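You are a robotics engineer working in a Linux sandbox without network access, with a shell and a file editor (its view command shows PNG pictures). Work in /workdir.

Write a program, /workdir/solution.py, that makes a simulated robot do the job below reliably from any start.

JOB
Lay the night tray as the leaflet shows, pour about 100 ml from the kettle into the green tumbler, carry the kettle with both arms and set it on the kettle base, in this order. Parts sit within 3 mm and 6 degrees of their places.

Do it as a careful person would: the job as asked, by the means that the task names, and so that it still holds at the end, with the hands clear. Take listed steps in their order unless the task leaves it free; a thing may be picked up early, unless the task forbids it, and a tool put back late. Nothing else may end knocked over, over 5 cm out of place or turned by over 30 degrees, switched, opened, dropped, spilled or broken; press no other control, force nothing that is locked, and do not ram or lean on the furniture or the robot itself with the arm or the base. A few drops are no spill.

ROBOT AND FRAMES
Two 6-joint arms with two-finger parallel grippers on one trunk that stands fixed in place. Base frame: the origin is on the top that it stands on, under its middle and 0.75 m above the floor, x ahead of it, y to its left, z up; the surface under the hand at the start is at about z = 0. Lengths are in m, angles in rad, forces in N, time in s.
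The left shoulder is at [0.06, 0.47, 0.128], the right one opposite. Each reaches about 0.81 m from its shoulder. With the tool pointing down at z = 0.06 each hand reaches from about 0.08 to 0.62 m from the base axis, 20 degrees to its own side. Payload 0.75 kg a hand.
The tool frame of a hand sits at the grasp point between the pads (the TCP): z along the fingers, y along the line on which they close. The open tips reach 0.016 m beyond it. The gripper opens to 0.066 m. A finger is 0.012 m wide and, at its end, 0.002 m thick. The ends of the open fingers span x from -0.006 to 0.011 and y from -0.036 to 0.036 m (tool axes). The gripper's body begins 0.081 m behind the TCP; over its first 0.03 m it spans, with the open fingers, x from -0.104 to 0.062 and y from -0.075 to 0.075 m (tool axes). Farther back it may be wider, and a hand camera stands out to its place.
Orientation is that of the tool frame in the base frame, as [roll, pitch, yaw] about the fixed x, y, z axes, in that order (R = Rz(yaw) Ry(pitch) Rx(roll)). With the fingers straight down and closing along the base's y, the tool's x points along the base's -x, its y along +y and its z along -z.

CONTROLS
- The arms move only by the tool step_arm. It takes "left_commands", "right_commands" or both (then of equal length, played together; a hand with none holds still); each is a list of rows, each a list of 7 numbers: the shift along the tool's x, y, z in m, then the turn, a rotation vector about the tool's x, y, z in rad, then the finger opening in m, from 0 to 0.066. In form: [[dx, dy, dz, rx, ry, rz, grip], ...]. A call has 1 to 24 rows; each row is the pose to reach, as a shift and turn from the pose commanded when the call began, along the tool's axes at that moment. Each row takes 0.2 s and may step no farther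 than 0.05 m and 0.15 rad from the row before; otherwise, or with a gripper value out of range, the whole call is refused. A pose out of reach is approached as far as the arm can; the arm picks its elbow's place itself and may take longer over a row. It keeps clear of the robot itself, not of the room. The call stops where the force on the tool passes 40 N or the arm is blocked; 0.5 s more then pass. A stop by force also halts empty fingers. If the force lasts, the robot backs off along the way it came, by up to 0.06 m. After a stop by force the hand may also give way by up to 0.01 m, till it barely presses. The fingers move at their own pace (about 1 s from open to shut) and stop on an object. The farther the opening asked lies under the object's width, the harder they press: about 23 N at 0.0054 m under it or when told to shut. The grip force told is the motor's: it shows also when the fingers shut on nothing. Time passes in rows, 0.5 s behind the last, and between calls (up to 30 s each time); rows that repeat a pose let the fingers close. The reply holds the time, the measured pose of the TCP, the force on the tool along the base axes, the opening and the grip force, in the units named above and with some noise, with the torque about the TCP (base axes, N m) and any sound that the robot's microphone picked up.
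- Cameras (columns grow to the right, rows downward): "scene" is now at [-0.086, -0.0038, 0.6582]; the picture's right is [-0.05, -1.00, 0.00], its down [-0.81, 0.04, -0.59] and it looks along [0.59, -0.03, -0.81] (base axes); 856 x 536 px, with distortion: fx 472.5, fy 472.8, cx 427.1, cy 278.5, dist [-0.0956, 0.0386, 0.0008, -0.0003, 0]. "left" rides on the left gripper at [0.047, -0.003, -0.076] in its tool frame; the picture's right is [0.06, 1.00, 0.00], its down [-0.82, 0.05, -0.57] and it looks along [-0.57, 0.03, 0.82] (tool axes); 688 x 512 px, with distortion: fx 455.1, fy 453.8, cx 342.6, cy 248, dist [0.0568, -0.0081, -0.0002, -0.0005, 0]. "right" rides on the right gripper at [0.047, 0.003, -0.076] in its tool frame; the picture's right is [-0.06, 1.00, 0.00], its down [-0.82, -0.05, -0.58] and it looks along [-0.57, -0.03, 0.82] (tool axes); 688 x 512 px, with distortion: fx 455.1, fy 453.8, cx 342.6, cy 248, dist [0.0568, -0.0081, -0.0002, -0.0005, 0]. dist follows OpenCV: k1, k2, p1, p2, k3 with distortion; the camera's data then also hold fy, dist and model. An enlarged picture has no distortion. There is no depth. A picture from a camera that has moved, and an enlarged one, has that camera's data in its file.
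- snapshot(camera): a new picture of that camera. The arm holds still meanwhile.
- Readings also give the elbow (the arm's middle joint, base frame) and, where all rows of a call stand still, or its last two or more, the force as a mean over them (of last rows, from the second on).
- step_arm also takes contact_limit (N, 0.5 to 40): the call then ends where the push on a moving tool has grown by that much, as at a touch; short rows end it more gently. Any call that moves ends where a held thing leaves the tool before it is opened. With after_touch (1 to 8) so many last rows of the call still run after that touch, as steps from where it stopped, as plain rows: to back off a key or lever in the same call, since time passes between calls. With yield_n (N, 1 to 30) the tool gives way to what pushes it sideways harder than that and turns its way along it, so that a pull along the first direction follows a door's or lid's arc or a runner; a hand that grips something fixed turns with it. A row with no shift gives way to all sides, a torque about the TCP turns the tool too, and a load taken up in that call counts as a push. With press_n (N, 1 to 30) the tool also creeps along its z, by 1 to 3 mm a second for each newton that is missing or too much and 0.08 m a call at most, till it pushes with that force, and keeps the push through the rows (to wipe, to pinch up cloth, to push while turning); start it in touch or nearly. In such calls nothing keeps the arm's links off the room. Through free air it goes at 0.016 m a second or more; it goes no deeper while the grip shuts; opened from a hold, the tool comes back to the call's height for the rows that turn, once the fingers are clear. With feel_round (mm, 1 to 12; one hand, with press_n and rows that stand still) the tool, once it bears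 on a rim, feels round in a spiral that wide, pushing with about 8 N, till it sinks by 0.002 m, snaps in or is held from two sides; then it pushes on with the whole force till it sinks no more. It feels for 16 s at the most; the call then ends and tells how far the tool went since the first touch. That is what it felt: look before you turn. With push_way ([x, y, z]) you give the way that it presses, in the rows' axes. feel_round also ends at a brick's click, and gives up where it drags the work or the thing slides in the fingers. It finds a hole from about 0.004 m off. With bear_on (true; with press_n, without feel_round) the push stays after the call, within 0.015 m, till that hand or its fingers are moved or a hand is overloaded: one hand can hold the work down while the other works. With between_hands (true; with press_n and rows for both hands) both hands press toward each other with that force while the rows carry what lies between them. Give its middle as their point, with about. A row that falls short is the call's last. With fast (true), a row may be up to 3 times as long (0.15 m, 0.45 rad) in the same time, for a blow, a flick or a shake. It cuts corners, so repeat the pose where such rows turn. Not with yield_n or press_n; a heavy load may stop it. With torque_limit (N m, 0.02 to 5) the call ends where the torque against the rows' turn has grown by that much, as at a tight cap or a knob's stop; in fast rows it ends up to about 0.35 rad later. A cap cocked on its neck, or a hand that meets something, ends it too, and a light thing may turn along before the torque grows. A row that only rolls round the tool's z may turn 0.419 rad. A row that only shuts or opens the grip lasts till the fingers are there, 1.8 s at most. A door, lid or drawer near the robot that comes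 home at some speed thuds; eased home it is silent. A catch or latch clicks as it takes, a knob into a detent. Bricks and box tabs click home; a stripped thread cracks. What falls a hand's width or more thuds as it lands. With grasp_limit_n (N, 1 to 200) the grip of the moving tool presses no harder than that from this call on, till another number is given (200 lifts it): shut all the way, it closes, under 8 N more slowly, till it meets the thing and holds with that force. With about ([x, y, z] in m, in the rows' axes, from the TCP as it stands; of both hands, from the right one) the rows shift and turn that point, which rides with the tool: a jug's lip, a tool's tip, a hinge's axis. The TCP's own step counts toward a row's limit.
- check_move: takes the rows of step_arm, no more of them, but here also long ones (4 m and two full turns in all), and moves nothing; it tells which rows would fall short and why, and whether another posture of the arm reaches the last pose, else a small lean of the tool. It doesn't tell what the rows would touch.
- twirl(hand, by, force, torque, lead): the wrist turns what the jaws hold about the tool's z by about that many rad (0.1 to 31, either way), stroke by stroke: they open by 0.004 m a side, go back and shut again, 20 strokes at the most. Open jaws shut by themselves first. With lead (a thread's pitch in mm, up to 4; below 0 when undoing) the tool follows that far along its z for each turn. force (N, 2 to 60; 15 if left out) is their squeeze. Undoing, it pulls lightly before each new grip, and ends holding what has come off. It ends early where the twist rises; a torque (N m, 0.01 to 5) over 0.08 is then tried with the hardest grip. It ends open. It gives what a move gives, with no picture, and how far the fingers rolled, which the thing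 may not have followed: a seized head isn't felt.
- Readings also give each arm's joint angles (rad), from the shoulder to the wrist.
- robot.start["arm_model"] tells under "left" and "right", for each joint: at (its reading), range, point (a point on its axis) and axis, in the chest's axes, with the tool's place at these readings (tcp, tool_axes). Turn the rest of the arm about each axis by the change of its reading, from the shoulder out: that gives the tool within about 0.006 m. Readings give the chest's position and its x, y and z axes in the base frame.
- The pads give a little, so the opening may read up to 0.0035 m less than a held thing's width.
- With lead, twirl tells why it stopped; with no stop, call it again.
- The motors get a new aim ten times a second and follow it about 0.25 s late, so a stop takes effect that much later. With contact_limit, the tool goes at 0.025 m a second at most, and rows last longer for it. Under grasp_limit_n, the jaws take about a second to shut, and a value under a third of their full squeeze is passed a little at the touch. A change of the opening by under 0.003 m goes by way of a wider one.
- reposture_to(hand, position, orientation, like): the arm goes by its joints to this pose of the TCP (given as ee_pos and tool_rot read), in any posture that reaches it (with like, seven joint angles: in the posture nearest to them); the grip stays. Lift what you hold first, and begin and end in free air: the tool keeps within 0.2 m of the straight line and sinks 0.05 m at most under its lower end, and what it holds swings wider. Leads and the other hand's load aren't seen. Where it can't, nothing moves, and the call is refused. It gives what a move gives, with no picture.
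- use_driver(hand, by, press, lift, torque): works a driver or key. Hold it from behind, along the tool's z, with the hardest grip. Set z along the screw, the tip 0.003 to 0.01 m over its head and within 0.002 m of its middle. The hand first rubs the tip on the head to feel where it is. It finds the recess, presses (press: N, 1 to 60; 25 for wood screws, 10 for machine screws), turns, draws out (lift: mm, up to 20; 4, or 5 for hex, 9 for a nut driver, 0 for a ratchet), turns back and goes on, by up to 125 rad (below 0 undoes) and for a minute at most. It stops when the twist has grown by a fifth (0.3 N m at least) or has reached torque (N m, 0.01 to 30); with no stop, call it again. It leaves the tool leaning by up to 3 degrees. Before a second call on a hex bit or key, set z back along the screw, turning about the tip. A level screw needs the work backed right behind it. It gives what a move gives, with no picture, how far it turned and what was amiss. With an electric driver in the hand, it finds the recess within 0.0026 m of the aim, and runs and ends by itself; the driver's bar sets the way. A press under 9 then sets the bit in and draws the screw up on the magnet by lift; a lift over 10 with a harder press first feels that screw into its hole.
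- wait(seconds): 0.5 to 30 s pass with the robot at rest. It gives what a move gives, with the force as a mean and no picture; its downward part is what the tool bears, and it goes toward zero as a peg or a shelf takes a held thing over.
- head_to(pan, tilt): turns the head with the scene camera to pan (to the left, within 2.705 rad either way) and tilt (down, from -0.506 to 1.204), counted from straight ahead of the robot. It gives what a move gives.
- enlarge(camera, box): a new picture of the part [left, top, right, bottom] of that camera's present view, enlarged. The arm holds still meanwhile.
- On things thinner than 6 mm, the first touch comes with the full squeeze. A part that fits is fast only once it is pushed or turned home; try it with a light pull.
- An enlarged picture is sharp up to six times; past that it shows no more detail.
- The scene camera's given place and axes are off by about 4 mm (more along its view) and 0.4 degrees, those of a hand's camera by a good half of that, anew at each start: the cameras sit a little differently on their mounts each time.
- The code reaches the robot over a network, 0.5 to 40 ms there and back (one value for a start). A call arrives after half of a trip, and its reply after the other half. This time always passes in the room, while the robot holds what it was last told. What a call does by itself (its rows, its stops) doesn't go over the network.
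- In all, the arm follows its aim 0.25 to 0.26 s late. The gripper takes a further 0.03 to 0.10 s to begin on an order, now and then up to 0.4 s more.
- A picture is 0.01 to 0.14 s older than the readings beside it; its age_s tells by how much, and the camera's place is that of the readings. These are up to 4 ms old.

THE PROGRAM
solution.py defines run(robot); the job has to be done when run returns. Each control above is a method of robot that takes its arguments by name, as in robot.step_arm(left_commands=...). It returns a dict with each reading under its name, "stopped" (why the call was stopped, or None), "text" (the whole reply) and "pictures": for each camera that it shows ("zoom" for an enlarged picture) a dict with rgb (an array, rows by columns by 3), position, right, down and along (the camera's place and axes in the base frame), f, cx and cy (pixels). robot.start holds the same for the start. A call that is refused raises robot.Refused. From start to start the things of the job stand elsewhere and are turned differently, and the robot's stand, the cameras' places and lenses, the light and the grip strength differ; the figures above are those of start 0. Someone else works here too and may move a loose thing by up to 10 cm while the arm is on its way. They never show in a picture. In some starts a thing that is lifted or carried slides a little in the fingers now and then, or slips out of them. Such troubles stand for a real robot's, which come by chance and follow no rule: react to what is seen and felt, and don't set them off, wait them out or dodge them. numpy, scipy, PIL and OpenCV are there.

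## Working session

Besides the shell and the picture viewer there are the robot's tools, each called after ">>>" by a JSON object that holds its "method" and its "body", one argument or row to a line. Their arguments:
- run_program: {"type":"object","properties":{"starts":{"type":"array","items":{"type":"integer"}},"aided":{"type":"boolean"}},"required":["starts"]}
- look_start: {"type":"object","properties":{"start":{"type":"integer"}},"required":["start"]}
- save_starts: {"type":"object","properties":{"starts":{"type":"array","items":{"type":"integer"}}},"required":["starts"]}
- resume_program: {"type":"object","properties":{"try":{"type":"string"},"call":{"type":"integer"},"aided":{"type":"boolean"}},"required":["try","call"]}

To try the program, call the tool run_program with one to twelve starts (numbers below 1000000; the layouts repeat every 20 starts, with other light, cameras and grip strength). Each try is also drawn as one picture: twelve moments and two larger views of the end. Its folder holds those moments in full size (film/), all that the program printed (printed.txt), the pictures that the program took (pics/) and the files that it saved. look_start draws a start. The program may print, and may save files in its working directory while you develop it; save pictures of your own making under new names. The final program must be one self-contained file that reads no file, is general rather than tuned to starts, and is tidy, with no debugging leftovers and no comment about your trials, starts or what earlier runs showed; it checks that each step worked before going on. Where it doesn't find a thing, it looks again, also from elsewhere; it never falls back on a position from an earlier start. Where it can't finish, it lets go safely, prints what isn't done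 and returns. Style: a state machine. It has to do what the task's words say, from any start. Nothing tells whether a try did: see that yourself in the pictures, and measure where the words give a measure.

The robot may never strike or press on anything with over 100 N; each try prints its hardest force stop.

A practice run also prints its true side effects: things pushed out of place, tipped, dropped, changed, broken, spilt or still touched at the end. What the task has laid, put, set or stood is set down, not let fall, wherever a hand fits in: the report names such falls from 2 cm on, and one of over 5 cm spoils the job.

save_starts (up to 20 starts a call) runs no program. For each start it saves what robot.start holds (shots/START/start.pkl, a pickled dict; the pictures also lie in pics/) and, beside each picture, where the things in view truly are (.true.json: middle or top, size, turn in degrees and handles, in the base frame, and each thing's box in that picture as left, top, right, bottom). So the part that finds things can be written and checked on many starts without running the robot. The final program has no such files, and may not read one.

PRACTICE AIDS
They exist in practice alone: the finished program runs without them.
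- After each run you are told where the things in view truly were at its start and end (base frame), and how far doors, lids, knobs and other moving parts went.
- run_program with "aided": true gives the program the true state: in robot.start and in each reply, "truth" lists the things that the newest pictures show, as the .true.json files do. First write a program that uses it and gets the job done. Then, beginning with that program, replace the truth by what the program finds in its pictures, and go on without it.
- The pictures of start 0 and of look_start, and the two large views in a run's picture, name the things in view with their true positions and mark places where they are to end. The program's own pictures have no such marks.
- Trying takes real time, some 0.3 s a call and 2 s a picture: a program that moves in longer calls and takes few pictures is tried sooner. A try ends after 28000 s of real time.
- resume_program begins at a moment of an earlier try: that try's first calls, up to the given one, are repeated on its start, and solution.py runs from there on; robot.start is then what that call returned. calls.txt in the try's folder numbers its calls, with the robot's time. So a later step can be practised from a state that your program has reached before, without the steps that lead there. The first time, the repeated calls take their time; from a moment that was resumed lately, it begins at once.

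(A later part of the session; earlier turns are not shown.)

```bash
cd /workdir && cat src/a_geometry.py src/b_robot.py
```

```text
"""Lay the night tray, pour 100 ml into its tumbler and set the kettle back with both arms.

Poses are 4 x 4 matrices in the base frame, and most geometry takes whole arrays of them.
"""
import collections
import contextlib
import enum
import functools
import itertools
import math

import cv2
import numpy as np
from scipy.ndimage import median_filter
from scipy.sparse.csgraph import dijkstra
from scipy.spatial.transform import Rotation

MM = 1e-3
DEG = math.pi / 180
X, Y, Z = np.eye(3)


class Trouble(Exception):
    """A step did not work out."""


# ---------------------------------------------------------------------------------- geometry

def mm(*values):
    return np.array(values, float) * MM


def norm(v):
    return np.linalg.norm(v, axis=-1)


def unit(v):
    return v / (norm(v)[..., None] + 1e-12)


def dot(a, b):
    return (a * b).sum(-1)


def wrap(angle):
    return (angle + math.pi) % (2 * math.pi) - math.pi


def heading(v):
    return np.arctan2(v[..., 1], v[..., 0])


def shift(p):
    p = np.asarray(p, float)
    pose = np.tile(np.eye(4), p.shape[:-1] + (1, 1))
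    pose[..., :3, 3] = p
    return pose


def spin(axis, angle=1.0):
    """The pose that turns by the rotation vector axis * angle."""
    v = np.asarray(axis, float) * np.asarray(angle, float)[..., None]
    pose = shift(np.zeros(v.shape))
    pose[..., :3, :3] = Rotation.from_rotvec(v.reshape(-1, 3)).as_matrix().reshape(v.shape + (3,))
    return pose


def frame(origin, z, y):
    """The pose with this z axis and a y axis as near to y as can be."""
    z = unit(np.asarray(z, float))
    x = unit(np.cross(y, z))
    pose = shift(origin + 0 * x)
    pose[..., :3, :3] = np.stack([x, np.cross(z, x), z + 0 * x], -1)
    return pose


def origin(pose):
    return pose[..., :3, 3]


def turning(pose):
    """The pose without its shift."""
    return shift(-origin(pose)) @ pose


def inverse(pose):
    return np.swapaxes(turning(pose), -1, -2) @ shift(-origin(pose))


def about(point, motion):
    return shift(point) @ motion @ shift(-np.asarray(point))


def turned(pose, vectors):
    return vectors @ np.swapaxes(pose[..., :3, :3], -1, -2)


def placed(pose, points):
    points = np.asarray(points, float)
    return turned(pose, points) + (origin(pose) if points.ndim == 1 else origin(pose)[..., None, :])


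def twist(x):
    """The pose of a shift x[:3] and a rotation vector x[3:]."""
    return shift(x[..., :3]) @ spin(x[..., 3:])


def untwist(pose):
    turn = Rotation.from_matrix(pose[..., :3, :3].reshape(-1, 3, 3)).as_rotvec()
    return np.concatenate([origin(pose), turn.reshape(origin(pose).shape)], -1)


def between(a, b, count):
    """Poses on the straight way from a (left out) to b."""
    share = np.arange(1, count + 1) / count
    way = untwist(inverse(a) @ b)
    return a @ twist(share[:, None] * way)


def lean(pose):
    return np.arccos(np.clip(pose[..., 2, 2], -1, 1))


def levelled(pose):
    """The pose turned the short way until its z points up."""
    return shift(origin(pose)) @ spin(unit(np.cross(pose[..., :3, 2], Z)), lean(pose)) @ turning(pose)


def standing(pose):
    """The pose set upright on the desk."""
    return shift(-pose[2, 3] * Z) @ levelled(pose)


def circle(count):
    angle = (np.arange(count) + 0.5) * 2 * math.pi / count
    return np.stack([np.cos(angle), np.sin(angle), 0 * angle], -1)


def lattice(low, high, spacing):
    """Points on the faces of a box."""
    axes = [np.linspace(a, b, 1 + max(1, math.ceil((b - a) / spacing))) for a, b in zip(low, high)]
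    points = np.array(list(itertools.product(*axes)))
    return points[((points == low) | (points == high)).any(1)]


class Solid:
    """A box, or the upright cylinder that fills it."""

    def __init__(self, low, high, is_round=False, pose=np.eye(4)):
        self.low, self.high, self.is_round, self.pose = np.array(low), np.array(high), is_round, pose

    def at(self, pose):
        return Solid(self.low, self.high, self.is_round, pose @ self.pose)

    def distance(self, points):
        half = (self.high - self.low) / 2
        local = np.abs(placed(inverse(self.pose), points) - self.low - half)
        if self.is_round:
            beyond = [np.hypot(local[..., 0], local[..., 1]) - half[0], local[..., 2] - half[2]]
        else:
            beyond = [local[..., k] - half[k] for k in range(3)]
        outside = np.sqrt(sum(np.maximum(b, 0) ** 2 for b in beyond))
        return outside + np.minimum(np.maximum.reduce(beyond), 0)

    def points(self, spacing=1.0):
        if not self.is_round:
            return placed(self.pose, lattice(self.low, self.high, spacing))
        half = (self.high - self.low) / 2
        heights = np.linspace(-half[2], half[2], 1 + math.ceil(2 * half[2] / spacing))
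        rings = circle(20) * half[0] + heights[:, None, None] * Z
        return placed(self.pose, rings.reshape(-1, 3) + self.low + half)


def block(length, width, bottom, top, x=0, y=0):
    """A box from measures in mm."""
    return Solid(mm(x - length / 2, y - width / 2, bottom), mm(x + length / 2, y + width / 2, top))


def drum(radius, bottom, top):
    """A cylinder from measures in mm."""
    return Solid(mm(-radius, -radius, bottom), mm(radius, radius, top), True)


def clearance(points, solids, radius=0.0, most=0.1):
    """The least distance from each set of balls to the solids, as far as it is under the most."""
    sets = points.reshape((-1,) + points.shape[-2:])
    middles = sets.mean(1)
    spans = norm(sets - middles[:, None]).max(1)
    least = np.full(len(sets), most + radius)
    for solid in solids:
        near = solid.distance(middles) - spans < least
        least[near] = np.minimum(least[near], solid.distance(sets[near]).min(1))
    return least.reshape(points.shape[:-2]) - radius


# ---------------------------------------------------------------------------------- the arms

UPPER_ARM, FOREARM, HAND = mm(59.55, 0, 300), 0.3, 0.1997
REACH = 0.594
JOINT_LOW = np.array([-2.0, -1.1, 0.25, -2.85, 0.22, -3.0])
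JOINT_HIGH = np.array([2.0, 1.18, 2.75, 2.85, 2.14, 3.0])
OPEN = 0.066

# A joint rests off its aim by its give times its load, and trails it by its drag.
GIVE = mm(6.3, 2.3, 1.6, 14, 10, 70)
DRAG = mm(0.8, 4.5, 1.2, 1.2, 1.5, 1.0)
DRAG_BY_LOAD = mm(0.5, 1.2, 0.8, 1, 1, 0)

# Cuts through a finger in mm: z, least x, greatest x, inner y and outer y beyond the half opening.
FINGER = np.array([(16, -4, 9, 0, 2), (5, -8, 11, 1, 7), (-6, -12, 13, 2, 13), (-19, -18, 16, 3, 20),
                   (-34, -25, 19, 5, 26), (-52, -33, 28, 7, 28), (-77, -33, 28, 7, 28)]) * MM
HAND_SOLIDS = [block(68, 150, -103, -77, x=-4), block(20, 20, -98, -78, x=53),
               block(82, 56, -142, -98, x=-79)]
HAND_HULL = [block(60, 122, -77, 16)] + HAND_SOLIDS
HAND_POINTS = np.vstack([solid.points(0.03) for solid in HAND_SOLIDS])
MAST = drum(22, 0, 700)
TRUNK = [MAST, drum(45, 0, 30)] + [
    solid.at(shift([0.06, y, 0])) for y in (-0.47, 0.47) for solid in (drum(115, 0, 20), drum(65, 0, 160))]


def fingers(opening):
    """Corner points of both fingers in the tool frame, as [finger, cut, corner]."""
    z, x0, x1, inner, outer = FINGER.T
    one = np.stack([np.stack([x, y + opening / 2, z], -1) for x in (x0, x1) for y in (inner, outer)], 1)
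    return np.stack([one, one * [1, -1, 1]])


def finger_points(opening):
    """Points on the outside of both fingers."""
    cuts = fingers(opening)
    cuts = np.concatenate([cuts, (cuts[:, 1:] + cuts[:, :-1]) / 2], 1)
    return np.concatenate([cuts, cuts[:, :, 1::2].mean(2, keepdims=True)], 2).reshape(-1, 3)


def camera_pose(picture):
    """The camera's frame: x to the right, y downward and z along its view."""
    return frame(np.array(picture["position"]), picture["along"], picture["down"])


def ideal_links(q):
    """The frames of the six joints and of the tool, seen from the shoulder."""
    waist = spin(Z, q[..., 0])
    upper = waist @ spin(Y, q[..., 1])
    fore = upper @ shift(UPPER_ARM) @ spin(Y, q[..., 2] - math.pi / 2)
    rolled = fore @ shift(FOREARM * X) @ spin(X, q[..., 3])
    bent = rolled @ spin(Y, q[..., 4])
    hand = bent @ spin(X, q[..., 5])
    tool = hand @ shift(HAND * X) @ spin(Y, math.pi / 2)
    return np.stack([waist, upper, fore, rolled, bent, hand, tool], -3)


def ideal_joints(tool):
    """The joint angles that bring the tool there (wrist bent downward), and the arm's stretch."""
    wrist = origin(tool) - HAND * tool[..., :3, 2]
    upper, stretch = norm(UPPER_ARM), norm(wrist)
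    crook = math.atan2(UPPER_ARM[0], UPPER_ARM[2])
    at_shoulder = np.arccos(np.clip((upper ** 2 + stretch ** 2 - FOREARM ** 2) / (2 * upper * stretch), -1, 1))
    at_elbow = np.arccos(np.clip((upper ** 2 + FOREARM ** 2 - stretch ** 2) / (2 * upper * FOREARM), -1, 1))
    q0 = heading(wrist)
    q1 = np.arccos(wrist[..., 2] / stretch) - at_shoulder - crook
    q2 = math.pi - at_elbow + crook
    m = spin(Y, math.pi / 2 - q1 - q2) @ spin(Z, -q0) @ tool @ spin(Y, -math.pi / 2)
    return np.stack([q0, q1, q2, np.arctan2(m[..., 1, 0], -m[..., 2, 0]), np.arccos(np.clip(m[..., 0, 0], -1, 1)),
                     np.arctan2(m[..., 0, 1], m[..., 0, 2])], -1), stretch


class Arm:
    """One arm: what its motors read, where it truly is, and what it was last told."""

    def __init__(self, side):
        self.side = side
        self.sign = 1 if side == "right" else -1
        self.shoulder = shift([0.06, -0.47 * self.sign, 0.128])
        self.errors = np.zeros(18)  # of the joints' zeros, of the arm's mount and of its camera's mount
        self.q = self.reading = self.mount = self.told = self.aim = None
        self.way = np.ones(6)
        self.trim = np.zeros(6)
        self.load = np.zeros(3)
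        self.grip = self.width = OPEN
        self.is_calibrated = False
        self.has_stopped = False  # if so, what it was last told is only roughly known

    def read(self, reply):
        angles = np.array(reply[self.side + "_joint angles"])
        self.q = angles[[0, 1, 3, 4, 5, 6]] * [self.sign, 1, 1, self.sign, 1, self.sign]
        self.refine(shift(reply[self.side + "_ee_pos"]) @ spin(
            Rotation.from_euler("xyz", reply[self.side + "_tool_rot"]).as_rotvec()))
        self.width = reply[self.side + "_grip_width"]

    def refine(self, reading):
        """The tool's pose is read more finely than the joints."""
        self.reading = reading
        exact = ideal_joints(inverse(self.shoulder) @ reading)[0]
        if np.abs(exact - self.q).max() < 0.03:
            self.q = exact

    def ideal_tool(self, q):
        return self.shoulder @ ideal_links(q)[..., 6, :, :]

    def links(self, q, errors=None):
        errors = self.errors if errors is None else errors
        return self.shoulder @ twist(errors[6:12]) @ ideal_links(q + errors[:6])

    def tool(self, q=None):
        return self.links(self.q if q is None else q)[..., 6, :, :]

    def camera(self, q, errors=None):
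        errors = self.errors if errors is None else errors
        return self.links(q, errors)[..., 6, :, :] @ self.mount @ twist(errors[12:])

    def solids(self):
        """The arm as it stands, from the fingers to the upper arm."""
        links = self.links(self.q)
        shoulder, elbow, wrist, tip = origin(links)[[0, 2, 3, 6]]
        limbs = [drum(38, 0, norm(b - a) / MM).at(frame(a, b - a, links[0, :3, 1]))
                 for a, b in ((wrist, (wrist + tip) / 2), (elbow, wrist), (shoulder, elbow))]
        return [solid.at(links[6]) for solid in HAND_HULL] + limbs

    def hulls(self):
        """Sets of points whose convex hulls cover the arm."""
        tips = placed(self.tool(), fingers(self.width).reshape(-1, 3)).reshape(2, -1, 3)
        return [*tips] + [solid.points() for solid in self.solids()[1:]]

    def solve(self, tool):
        """Joint readings for true tool poses, and how far (rad) they keep from the arm's limits."""
        q, stretch = ideal_joints(inverse(self.shoulder @ twist(self.errors[6:12])) @ tool)
        q = q - self.errors[:6]
        room = np.minimum(q - JOINT_LOW, JOINT_HIGH - q).min(-1)
        elbow_out = -np.sin(q[..., 1] + 0.2) * np.sin(q[..., 0]) * self.sign * 0.3
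        return q, np.minimum.reduce([room, (REACH - stretch) * 10, (0.09 - elbow_out) * 10])

    def gaps(self, q, tips, solids, keep_out=()):
        """How far the arm, and points that ride with its tool, keep from the solids and the desk.

        Only those points may enter what the arm has to keep out of. The robot itself keeps the hand from
        its mast, and goes by the readings for that."""
        links = self.links(q)
        shoulder, elbow, wrist, tip = (origin(links[..., k, :, :])[..., None, :] for k in (0, 2, 3, 6))
        limbs = [a + (b - a) * np.linspace(start, end, count)[:, None] for a, b, start, end, count in
                 ((wrist, tip, 0, 0.36, 3), (elbow, wrist, 0, 0.88, 8), (shoulder, elbow, 0.55, 0.85, 3))]
        tool, avoided = links[..., 6, :, :], [*solids, *keep_out]
        return np.minimum.reduce([
            np.minimum(clearance(points, others, radius), points[..., 2].min(-1) - radius) for points, others, radius in
            ((placed(tool, tips), solids, 0.0), (placed(tool, HAND_POINTS), avoided, 0.005),
             (np.concatenate(limbs, -2), avoided, 0.045), (placed(self.ideal_tool(q), HAND_POINTS), [MAST], 0.007))])

    def torques(self, q, load):
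        """What the arm's weight and a load on its tool put on each joint."""
        links = np.moveaxis(self.links(q), -3, 0)
        at = origin(links)
        axes = np.array([links[k, ..., :3, axis] for k, axis in enumerate((2, 1, 1, 0, 1, 0))])
        torque = dot(np.cross(at[6] - at[:6], load), axes)
        for start, end, share, weight, joints in ((1, 2, 0.74, 7.8, 2), (2, 3, 0.49, 10.9, 3), (3, 6, 0.52, 11, 5)):
            middle = at[start] + share * (at[end] - at[start])
            torque[:joints] += dot(np.cross(middle - at[:joints], -weight * Z), axes[:joints])
        return np.moveaxis(torque, 0, -1)

    def command(self, q):
        """The pose to ask for so that the soft joints go on to q."""
        moved = np.abs(q - self.aim) > 0.0015
        self.way = np.where(moved, np.sign(q - self.aim), self.way)
        self.aim = np.where(moved, q, self.aim)
        torque = self.torques(q, self.load)
        return self.ideal_tool(q + self.trim - GIVE * torque + self.way * (DRAG + DRAG_BY_LOAD * np.abs(torque)))

    def line(self, tool, step, start=None):
        """Joint readings along the straight way to a tool pose, in steps of about this length."""
        start = self.tool(self.aim) if start is None else start
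        way = untwist(inverse(start) @ tool)
        count = max(1, math.ceil(max(norm(way[:3]), 0.2 * norm(way[3:])) / step))
        q, room = self.solve(between(start, tool, count))
        if room.min() < -0.1:
            raise Trouble(f"the {self.side} arm cannot reach along that line")
        return list(q)


class Rig:
    """Moves the arms along lists of joint readings."""

    def __init__(self, robot):
        self.robot = robot
        self.left, self.right = self.arms = Arm("left"), Arm("right")
        self.take(robot.start)
        for arm in self.arms:
            arm.told, arm.aim = arm.reading, arm.q
            arm.mount = inverse(arm.reading) @ camera_pose(robot.start["pictures"][arm.side])

    def take(self, reply):
        self.reply = reply
        for arm in self.arms:
            arm.read(reply)

    def other(self, arm):
        return self.left if arm is self.right else self.right

    def wait(self, seconds):
        self.take(self.robot.wait(seconds=seconds))

    def reposture(self, arm, q):
        """Goes by the joints; afterwards the commanded pose is known exactly."""
        pose = arm.ideal_tool(q)
        like = np.insert(q * [arm.sign, 1, 1, arm.sign, 1, arm.sign], 2, 0.0)
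        self.take(self.robot.reposture_to(
            hand=arm.side, position=origin(pose).tolist(), like=like.tolist(),
            orientation=Rotation.from_matrix(pose[:3, :3]).as_euler("xyz").tolist()))
        arm.told, arm.aim, arm.has_stopped = pose, q, False

    def play(self, paths, **options):
        """Runs {arm: list of joint readings}, one a row; the lists are equally long."""
        arms = list(paths)
        poses = [[arm.told for arm in arms]]
        for step in zip(*paths.values()):
            targets = [arm.command(q) for arm, q in zip(arms, step)]
            ways = untwist(inverse(np.array(poses[-1])) @ np.array(targets))
            count = 1 + int(max(norm(ways[:, :3]).max() / 0.048, norm(ways[:, 3:]).max() / 0.14))
            poses += zip(*(between(a, b, count) for a, b in zip(poses[-1], targets)))
        poses = np.array(poses[1:])
        for part in np.array_split(poses, math.ceil(len(poses) / 24)):
            rows = {}
            for k, arm in enumerate(arms):
                steps = untwist(inverse(arm.told) @ part[:, k])
                rows[arm.side + "_commands"] = np.c_[steps, np.full(len(steps), arm.grip)].tolist()
                arm.told = part[-1, k]
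            self.take(self.robot.step_arm(**rows, **options))
            if self.reply["stopped"] or "out of reach" in self.reply["text"]:
                for arm in arms:
                    arm.told, arm.aim, arm.has_stopped = arm.reading, arm.q, True
                raise Trouble(self.reply["stopped"] or "an arm fell short of its pose")

    def slide(self, arm, tool, step=0.012, **options):
        """Moves the tool straight to a pose."""
        self.play({arm: arm.line(tool, step)}, **options)

    def settle(self, arm, tool, back, tolerance=0.0013):
        """Moves the tool to a pose, and comes anew from a step back until it no longer ends off to one side."""
        for attempt in range(4):
            if attempt:
                self.slide(arm, shift(back) @ tool, 0.006)
            self.slide(arm, tool, 0.003 if norm(origin(arm.tool()) - origin(tool)) < 0.02 else 0.006)
            miss = origin(arm.tool()) - origin(tool)
            short = unit(back) * dot(miss, unit(back))
            arm.trim += 0.6 * (arm.solve(shift(short) @ tool)[0] - arm.q).clip(-0.03, 0.03)
            if norm(miss - short) < tolerance:
                break

    def swing(self, goals):
        """Moves {arm: joint readings} evenly by the joints, starting and ending gently."""
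        span = max(np.abs((q - arm.aim) * [1.6, 1.6, 1.2, 0.8, 0.9, 0.7]).max() for arm, q in goals.items())
        share = np.linspace(0, 1, 3 + int(span / 0.075))[1:]
        share -= 0.12 * np.sin(2 * math.pi * share)
        for arm in goals:
            arm.trim *= 0
        self.play({arm: [arm.aim + s * (q - arm.aim) for s in share] for arm, q in goals.items()})

    def set_grip(self, arms, opening, **options):
        """Moves only the fingers, and waits till they are there."""
        for arm in arms:
            arm.grip = opening
        rows = {arm.side + "_commands": [[0, 0, 0, 0, 0, 0, opening]] * 3 for arm in arms}
        self.take(self.robot.step_arm(**rows, **options))
        for _ in range(4):
            before = [arm.width for arm in arms]
            self.wait(0.5)
            if max(abs(arm.width - width) for arm, width in zip(arms, before)) < 0.0006:
                break
```

```bash
cd /workdir && cat src/c_shapes.py src/d_vision.py
```

```text
# ---------------------------------------------------------------------------------- shapes

class Shape:
    """The edges of a body, as rows: place, way, the normals of both faces, length, and 1 for a line
    that shows wherever it is in sight or 0 for one that shows only as part of the outline."""

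    def __init__(self, *rows):
        rows = np.vstack(rows)
        self.points, self.ways, self.first, self.second = (rows[:, k:k + 3] for k in (0, 3, 6, 9))
        self.lengths, self.drawn = rows[:, 12], rows[:, 13] > 0
        self.middle = (self.points.min(0) + self.points.max(0)) / 2
        self.size = norm(self.points - self.middle).max()

    def shown(self, eye):
        """Which edge points show from this place."""
        sight = unit(eye - self.points)
        first, second = dot(self.first, sight), dot(self.second, sight)
        return np.flatnonzero((first * second < 0) | (self.drawn & (np.maximum(first, second) > 0.15)))


def edge(start, end, first, second, drawn=True, spacing=3 * MM):
    count = max(1, round(norm(end - start) / spacing))
    places = start + (np.arange(count)[:, None] + 0.5) / count * (end - start)
    return np.c_[places, np.tile(np.r_[unit(end - start), first, second, norm(end - start) / count, drawn], (count, 1))]


def moved(rows, pose):
    return np.c_[placed(pose, rows[:, :3]), turned(pose, rows[:, 3:12].reshape(-1, 3)).reshape(-1, 9), rows[:, 12:]]


def oblong(length, width, x=0, y=0, steps=1):
    """Corners (mm) of a rectangle, and the ways they move as it swells; with steps it swells round."""
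    corners = np.array([(x + a * length / 2, y + b * width / 2, 0) for a, b in ((1, 1), (-1, 1), (-1, -1), (1, -1))])
    if steps == 1:
        return corners, circle(4) * math.sqrt(2)
    angle = (np.arange(4)[:, None] + np.linspace(0, 1, steps)).ravel() * math.pi / 2
    return np.repeat(corners, steps, 0), np.stack([np.cos(angle), np.sin(angle), 0 * angle], -1)


def disc(x=0, y=0):
    return np.tile([x, y, 0.0], (48, 1)), circle(48)


def skin(rings, drawn, spacing=3 * MM, is_recess=False):
    """The edges of a surface that joins rings of corner points."""
    around = np.roll(rings, -1, 1) - rings
    faces = unit(np.cross(around[:-1] + around[1:], np.diff(rings, axis=0)))
    axes = unit(np.cross(rings, around).sum(1))[:, None] + 0 * rings
    layers = [axes[0], *faces, faces[-1]] if is_recess else [-axes[0], *faces, axes[-1]]
    rows = []
    for j, k in np.ndindex(rings.shape[:2]):
        rows.append(edge(rings[j, k], rings[j, k] + around[j, k], layers[j][k], layers[j + 1][k], drawn[j], spacing))
        if j and not is_recess:
            sides = faces[j - 1, k - 1], faces[j - 1, k]
            rows.append(edge(rings[j - 1, k], rings[j, k], *sides, dot(*sides) < 0.75, spacing))
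    return np.vstack(rows)


def loft(outline, profile, spacing=3 * MM):
    """The edges of an outline that is swollen by each (swell, height, drawn) of a profile in turn.
    A profile that runs downward makes a recess."""
    corners, ways = outline
    rings = np.array([corners + swell * ways + z * Z for swell, z, _ in profile]) * MM
    return skin(rings, [drawn for _, _, drawn in profile], spacing, profile[0][1] > profile[-1][1])


def stripe(corners, normal, spacing=3 * MM):
    """A line through corners (mm) on a face."""
    return np.vstack([edge(mm(*a), mm(*b), normal, normal, True, spacing) for a, b in zip(corners, corners[1:])])


def holder_cheek(side):
    """One half of the card holder, without the edges that lie deep in the slot."""
    section = np.array([(0, 0, 0), (12, 0, 0), (12, 29.8, 0), (3.7, 29.8, 0), (1.6, 26.8, 0), (1.6, 13, 0)])
    rows = loft((section, 0 * section), [(0, -30, 1), (0, 30, 1)])
    rows = moved(rows, spin(Z, math.pi * side) @ frame(np.zeros(3), X, Z))
    x, y, z = np.abs(rows[:, :3]).T / MM
    return rows[(y > 1.7) | (z > 26.7) | ((x > 29.9) & ((z > 13) | (z < 0.1)))]


def card_shape():
    """The card and its printed border. Its short corners count more: seen edge on, only they tell where it is."""
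    slab = loft(oblong(70.3, 2), [(0, 0, 1), (0, 60, 1)])
    return Shape(slab, *5 * [slab[np.abs(slab[:, 4]) > 0.9]], *(
        stripe([(-x, side, 4), (-x, side, z), (x, side, z), (x, side, 4)], side * Y)
        for side in (-1, 1) for x, z in ((31.8, 55.8), (32.6, 56.6))))


def handle_rings(course):
    """Oval rings along a course of (x, z, thickness, width) in mm."""
    course = np.array(course) * MM
    middles = np.c_[course[:, 0], 0 * course[:, 0], course[:, 1]]
    oval = np.sign(circle(16)) * np.abs(circle(16)) ** 0.75
    return np.array([placed(frame(middle, way, Y), oval * [thickness / 2, width / 2, 0])
                     for middle, way, (thickness, width) in zip(middles, np.gradient(middles, axis=0), course[:, 2:])])


RECESS = [(0, 15, 1), (0, 5, 1)]
TRAY_SHAPE = Shape(
    loft(oblong(226, 96, steps=5), [(12, 0, 0), (12, 15, 1)], 8 * MM),
    loft(disc(-75, 0), [(27.2, 15, 1), (27.2, 5, 1)]), loft(disc(85, 26), [(20.8, 15, 1), (20.8, 5, 1)]),
    loft(oblong(45.7, 45.7, 8, 24), RECESS, 5 * MM), loft(oblong(61.3, 25.3, 50, -35), RECESS, 5 * MM))
BOARD_SHAPE = Shape(loft(oblong(250, 130, steps=5), [(10, 0, 0), (10, 8, 1)], 8 * MM))
LEAFLET_SHAPE = Shape(stripe([(-210, -98, 0), (210, -98, 0), (210, 45, 265), (-210, 45, 265), (-210, -98, 0)],
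                             unit(mm(0, -265, 143)), 10 * MM))
HOLDER_SHAPE = Shape(holder_cheek(0), holder_cheek(1))
CARD_SHAPE = card_shape()
TIN_SHAPE = Shape(loft(oblong(37, 37, steps=4), [(1.5, 0, 0), (3.2, 0.8, 0), (4, 2.5, 0), (4, 52.6, 1), (4, 59.8, 0),
                                                 (3.4, 61.2, 0), (2, 61.8, 0)]))
JAR_SHAPE = Shape(loft(disc(), [(17, 0, 0), (20, 3, 0), (20, 13.2, 1), (20, 27.4, 1), (20, 36, 1), (20, 44.3, 0),
                                (19, 45.3, 1)]))
TUMBLER_SHAPE = Shape(loft(disc(), [(26, 0, 1), (29.3, 110, 1)]),  # the short normal shows the inner rim from above only
                      stripe(np.r_[circle(48), circle(48)[:1]] * 26.6 + 110 * Z, 0.25 * Z))

# The kettle's frame lies on the desk under its axis when it stands on its base; x points to the handle.
KETTLE_WALL = [(78.5, 26, 0), (78.5, 26.5, 1), (78, 60, 0), (74.5, 100, 0), (66, 140, 0), (57, 175, 0), (54, 188, 0),
               (53, 189, 0)]
HANDLE_COURSE = [(60, 190, 23, 41), (82, 189.5, 23, 40), (100, 184, 24, 38), (112, 171, 24, 36), (118.3, 150, 23, 35),
                 (119.7, 127, 23, 34), (118, 100, 22, 33), (112.7, 78.5, 22, 33), (104.3, 60, 22, 32), (93, 47, 22, 31)]
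SPOUT = mm(-77.5, 0, 179.5)


def kettle_shape():
    """The steel wall (not where the handle's black spine covers it), the lid, the handle and the spout."""
    wall = loft(disc(), KETTLE_WALL, 8 * MM)[48:]
    lid = loft(disc(), [(50, 189, 1), (50, 188, 0)], 8 * MM)[:48]
    return Shape(wall[(wall[:, 0] < 0.04) | (np.abs(wall[:, 2] - 0.107) > 0.078)], lid,
                 skin(handle_rings(HANDLE_COURSE), [0] * 10, 5 * MM)[16:-16],
                 stripe([(-50, -21, 181), SPOUT / MM, (-50, 21, 181)], Z))


KETTLE_SHAPE = kettle_shape()
BASE_SHAPE = Shape(loft(disc(), [(82, 0, 0), (83, 4, 0), (83, 10, 0), (79, 15, 0)], 8 * MM))
# ---------------------------------------------------------------------------------- pictures

class View:
    """A picture, the pose of its camera, and the parts of it that the robot or anything else hides."""

    def __init__(self, picture, arm=None):
        self.rgb = np.asarray(picture["rgb"], np.float32)
        self.focal = np.array([picture["f"], picture.get("fy", picture["f"])])
        self.centre = np.array([picture["cx"], picture["cy"]])
        self.lens = np.array(picture.get("dist", np.zeros(5)), float)
        self.pose = camera_pose(picture)
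        self.arm = arm
        self.slack = 0.0  # how far the camera may be from where it is thought to be
        self.hidden = self.robot = np.zeros(self.rgb.shape[:2], np.uint8)
        self.blurs = {}
        self.desk_tint = np.zeros(3)

    def project(self, points):
        local = placed(inverse(self.pose), points)
        x, y = (local[..., k] / np.maximum(local[..., 2], 0.005) for k in (0, 1))
        k1, k2, p1, p2, k3 = self.lens
        r = np.minimum(x * x + y * y, 2.0)
        swell = 1 + r * (k1 + r * (k2 + r * k3))
        return np.stack([x * swell + 2 * p1 * x * y + p2 * (r + 2 * x * x),
                         y * swell + 2 * p2 * x * y + p1 * (r + 2 * y * y)], -1) * self.focal + self.centre

    def rays(self, pixels):
        plain = ((np.asarray(pixels, float) - self.centre) / self.focal).reshape(-1, 1, 2)
        plain = cv2.undistortPoints(plain, np.eye(3), self.lens)[:, 0]
        return turned(self.pose, np.c_[plain, np.ones(len(plain))])

    def on_level(self, pixels, z):
        rays, eye = self.rays(pixels), origin(self.pose)
        return eye + rays * (z - eye[2]) / np.minimum(rays[:, 2:], -0.01)

    def grain(self, points):
        """The width of a pixel at these points."""
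        return placed(inverse(self.pose), points)[..., 2] / self.focal[0]

    def cover(self, points, margin=0.0, mask=None):
        """Marks in a mask what lies behind the convex hull of the points."""
        mask = np.zeros_like(self.robot) if mask is None else mask
        points = points[self.grain(points) * self.focal[0] > 0.008]
        if len(points) > 2:
            hull = cv2.convexHull(self.project(points).clip(-4000, 4000).astype(np.int32))
            cv2.fillConvexPoly(mask, hull, 1)
            cv2.polylines(mask, [hull], True, 1, int(np.clip(2 * margin / self.grain(points).max(), 1, 200)))
        return mask

    def hide(self, points, margin=0.002):
        self.cover(points, margin, self.hidden)

    def in_sight(self, pixels):
        u, v = np.rint(pixels).astype(int).T
        height, width = self.hidden.shape
        inside = (u > 2) & (u < width - 3) & (v > 2) & (v < height - 3)
        return inside & (self.hidden[v.clip(0, height - 1), u.clip(0, width - 1)] == 0)

    def sample(self, pixels, blur):
        blur = round(2 * blur) / 2
        if blur not in self.blurs:
            self.blurs[blur] = cv2.GaussianBlur(self.rgb, (0, 0), blur)
        pixels = pixels.astype(np.float32)
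        return cv2.remap(self.blurs[blur], pixels[..., 0], pixels[..., 1], cv2.INTER_LINEAR,
                         borderMode=cv2.BORDER_REPLICATE)

    def tints(self, pixels):
        red, green, blue = np.moveaxis(np.log(self.sample(pixels, 1.0) + 4), -1, 0)
        return np.stack([red - green, blue - green, green], -1) - self.desk_tint

    def outline(self, shape, pose):
        """The shape's edge points that face the camera: places, pixels, normals in the picture, lengths."""
        chosen = shape.shown(placed(inverse(pose), origin(self.pose)))
        points = placed(pose, shape.points[chosen])
        pixels = self.project(points)
        along = (self.project(points + 1e-4 * turned(pose, shape.ways[chosen])) - pixels) / 1e-4
        lengths = shape.lengths[chosen] * np.minimum(norm(along) * self.grain(points), 1)
        return points, pixels, unit(along[:, ::-1] * [-1, 1]), lengths

    def steps(self, pixels, normals, reach):
        """The three clearest steps in colour across each pixel: how far off they are, and how clear (0 to 1)."""
        stride = max(0.5, reach / 16)
        offsets = np.arange(-18, 19) * stride
        across = pixels[:, None] + normals[:, None] * offsets[:, None]
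        beside = (normals[:, ::-1] * [-1, 1])[:, None] * max(1.5, 2 * stride)
        colours = sum(self.sample(across + k * beside, max(0.8, 0.8 * stride)) for k in (-1, 0, 1)) / 3
        rise = norm(colours[:, 2:] - colours[:, :-2]) / (2 * math.sqrt(stride))
        before, here, after = rise[:, :-2], rise[:, 1:-1], rise[:, 2:]
        peaks = np.where((here > before) & (here >= after), here, 0)
        exact = offsets[2:-2] + 0.5 * stride * (before - after) / np.minimum(before - 2 * here + after, -1e-6)
        clear = peaks / (colours[:, 2:-2].mean(-1) + 25)
        best = np.argsort(-clear, 1)[:, :3]
        clear = np.take_along_axis(clear, best, 1)
        return np.take_along_axis(exact, best, 1), clear ** 2 / (clear ** 2 + 0.02 ** 2 + (0.3 * clear[:, :1]) ** 2)


class Match:
    """A shape's pose, fitted to its edges in one view or more.

    spread says how far (m, rad) the pose may lie from the guess, about the shape's middle and along the
    axes. Edge points under the floor are left out. The first of the reaches is how far edges are sought.
    The state holds the shift and turn from the guess, and a shift for each view."""

    def __init__(self, shape, guess, views, spread, reaches, floor, axes, state=None):
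        self.shape, self.views, self.floor = shape, views, floor
        self.state = np.zeros(6 + 3 * len(views)) if state is None else state
        self.pose = about(placed(guess, shape.middle), twist(self.state[:6])) @ guess
        spreads = np.r_[np.broadcast_to(spread[0], 3), np.broadcast_to(spread[1], 3),
                        np.repeat([view.slack + 1e-6 for view in views], 3)]
        self.prior = np.diag(spreads ** -2.0)
        basis = np.kron(np.eye(2), axes[:3, :3])
        self.prior[:6, :6] = basis @ self.prior[:6, :6] @ basis.T
        self.quality = self.worth = self.seen = 0.0
        self.information = np.zeros((6, 6))
        for reach in reaches:
            sightings = [self.sight(k, reach) for k in range(len(views))]
            sightings = [sighting for sighting in sightings if sighting]
            if not sightings:
                break
            self.improve(*map(np.concatenate, zip(*sightings)), reach)

    def merit(self):
        return self.quality - 0.004 * self.state @ self.prior @ self.state

    def jolted(self, random):
        """A state near this one, from which to fit anew."""
        return self.state + 0.6 * np.linalg.solve(np.linalg.cholesky(self.prior).T, random.normal(size=len(self.state)))

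    def pose_in(self, k):
        """The pose as view k has it."""
        return shift(self.state[6 + 3 * k:9 + 3 * k]) @ self.pose

    def anchor_views(self):
        """Moves the cameras so that all views agree on the shape's place."""
        for view, offset in zip(self.views, self.state[6:].reshape(-1, 3)):
            view.pose, view.slack = shift(-offset) @ view.pose, min(view.slack, 0.0004)

    def sight(self, k, reach):
        """How each edge point in view k moves with the state, and where edges lie across it (m)."""
        view, pose = self.views[k], self.pose_in(k)
        outline = view.outline(self.shape, pose)
        keep = view.in_sight(outline[1]) & (outline[0][:, 2] > self.floor) & (view.grain(outline[0]) > 0)
        if keep.sum() < 8:
            return None
        points, pixels, normals, lengths = (values[keep] for values in outline)
        grain = view.grain(points)
        offsets, clear = view.steps(pixels, normals, reach / np.median(grain))
        pull = np.stack([dot(view.project(points + 1e-4 * axis) - pixels, normals) for axis in (X, Y, Z)], -1)
        pull *= grain[:, None] / 1e-4
        slopes = np.zeros((len(points), len(self.state)))
        slopes[:, :3] = slopes[:, 6 + 3 * k:9 + 3 * k] = pull
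        slopes[:, 3:6] = np.cross(points - placed(pose, self.shape.middle), pull)
        return slopes, offsets * grain[:, None], clear, lengths, np.hypot(0.45 * grain, 0.0002)

    def improve(self, slopes, offsets, clear, lengths, noise, reach):
        change = np.zeros(len(self.state))
        for width in np.geomspace(0.6 * reach, 0.2 * reach, 7):
            width = np.maximum(width, 1.5 * noise)
            votes = clear / (1 + ((offsets - (slopes @ change)[:, None]) / width[:, None]) ** 2) ** 2
            best = np.arange(len(votes)), votes.argmax(1)
            weights = votes[best] * lengths / 0.006 / np.maximum(noise, 0.3 * width) ** 2
            normal = slopes.T @ (slopes * weights[:, None])
            change = np.linalg.solve(normal + self.prior, slopes.T @ (weights * offsets[best]) - self.prior @ self.state)
        self.state += change
        self.pose = about(placed(self.pose, self.shape.middle), twist(change[:6])) @ self.pose
        self.information = normal[:6, :6]
        misses = (offsets - (slopes @ change)[:, None]) / (2.5 * noise[:, None])
        self.seen = lengths.sum()
        self.quality = (clear * np.exp(-misses ** 2)).max(1) @ lengths / max(self.seen, 2.5 * self.shape.size)


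def search(view, shape, poses, reach, floor=-1.0):
    """Slides each pose at its height to where its edges fit the picture best; gives the poses, best first."""
    grain = float(view.grain(placed(poses[0], shape.middle)))
    scale = min(1.0, grain / max(0.0012, shape.size / 45))
    small = cv2.resize(view.rgb, None, fx=scale, fy=scale, interpolation=cv2.INTER_AREA)
    small = cv2.GaussianBlur(np.log(small + 25), (0, 0), 0.7)
    du, dv = (cv2.Sobel(small, -1, *order, scale=0.125) for order in ((1, 0), (0, 1)))
    hidden = cv2.resize(view.hidden, small.shape[1::-1], interpolation=cv2.INTER_NEAREST) > 0
    whole, maps = (du ** 2 + dv ** 2).sum(-1), []
    for angle in np.arange(8) * math.pi / 8:
        part = ((du * math.cos(angle) + dv * math.sin(angle)) ** 2).sum(-1)
        clear = (part / (whole + 0.03 ** 2)) ** 2
        clear = cv2.GaussianBlur(clear, (0, 0), 1.0) - 0.5 * cv2.blur(clear, (15, 15))
        maps.append(np.where(hidden, 0.1, clear))
    span = math.ceil(reach * scale / grain)
    padded = np.pad(np.array(maps, np.float32), [(0, 0)] + 2 * [(2 * span + 1, 2 * span + 1)], constant_values=0.1)
    windows = np.lib.stride_tricks.sliding_window_view(padded, (2 * span + 1, 2 * span + 1), (1, 2))
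    found = []
    for pose in poses:
        points, pixels, normals, lengths = view.outline(shape, pose)
        u, v = (np.rint((pixels + 0.5) * scale - 0.5).astype(int) + span + 1).clip(0, np.array(windows.shape[2:0:-1]) - 1).T
        lengths = lengths * (points[:, 2] > floor)
        scores = np.tensordot(lengths / (lengths.sum() + 1e-9), windows[np.rint(heading(normals) * 8 / math.pi).astype(int) % 8, v, u], 1)
        slide = (np.array(np.unravel_index(scores.argmax(), scores.shape))[::-1] - span) / scale
        middle = placed(pose, shape.middle)
        found.append((scores.max(), shift(view.on_level(view.project(middle) + slide, middle[2])[0] - middle) @ pose))
    return [pose for _, pose in sorted(found, key=lambda pair: -pair[0])]
```

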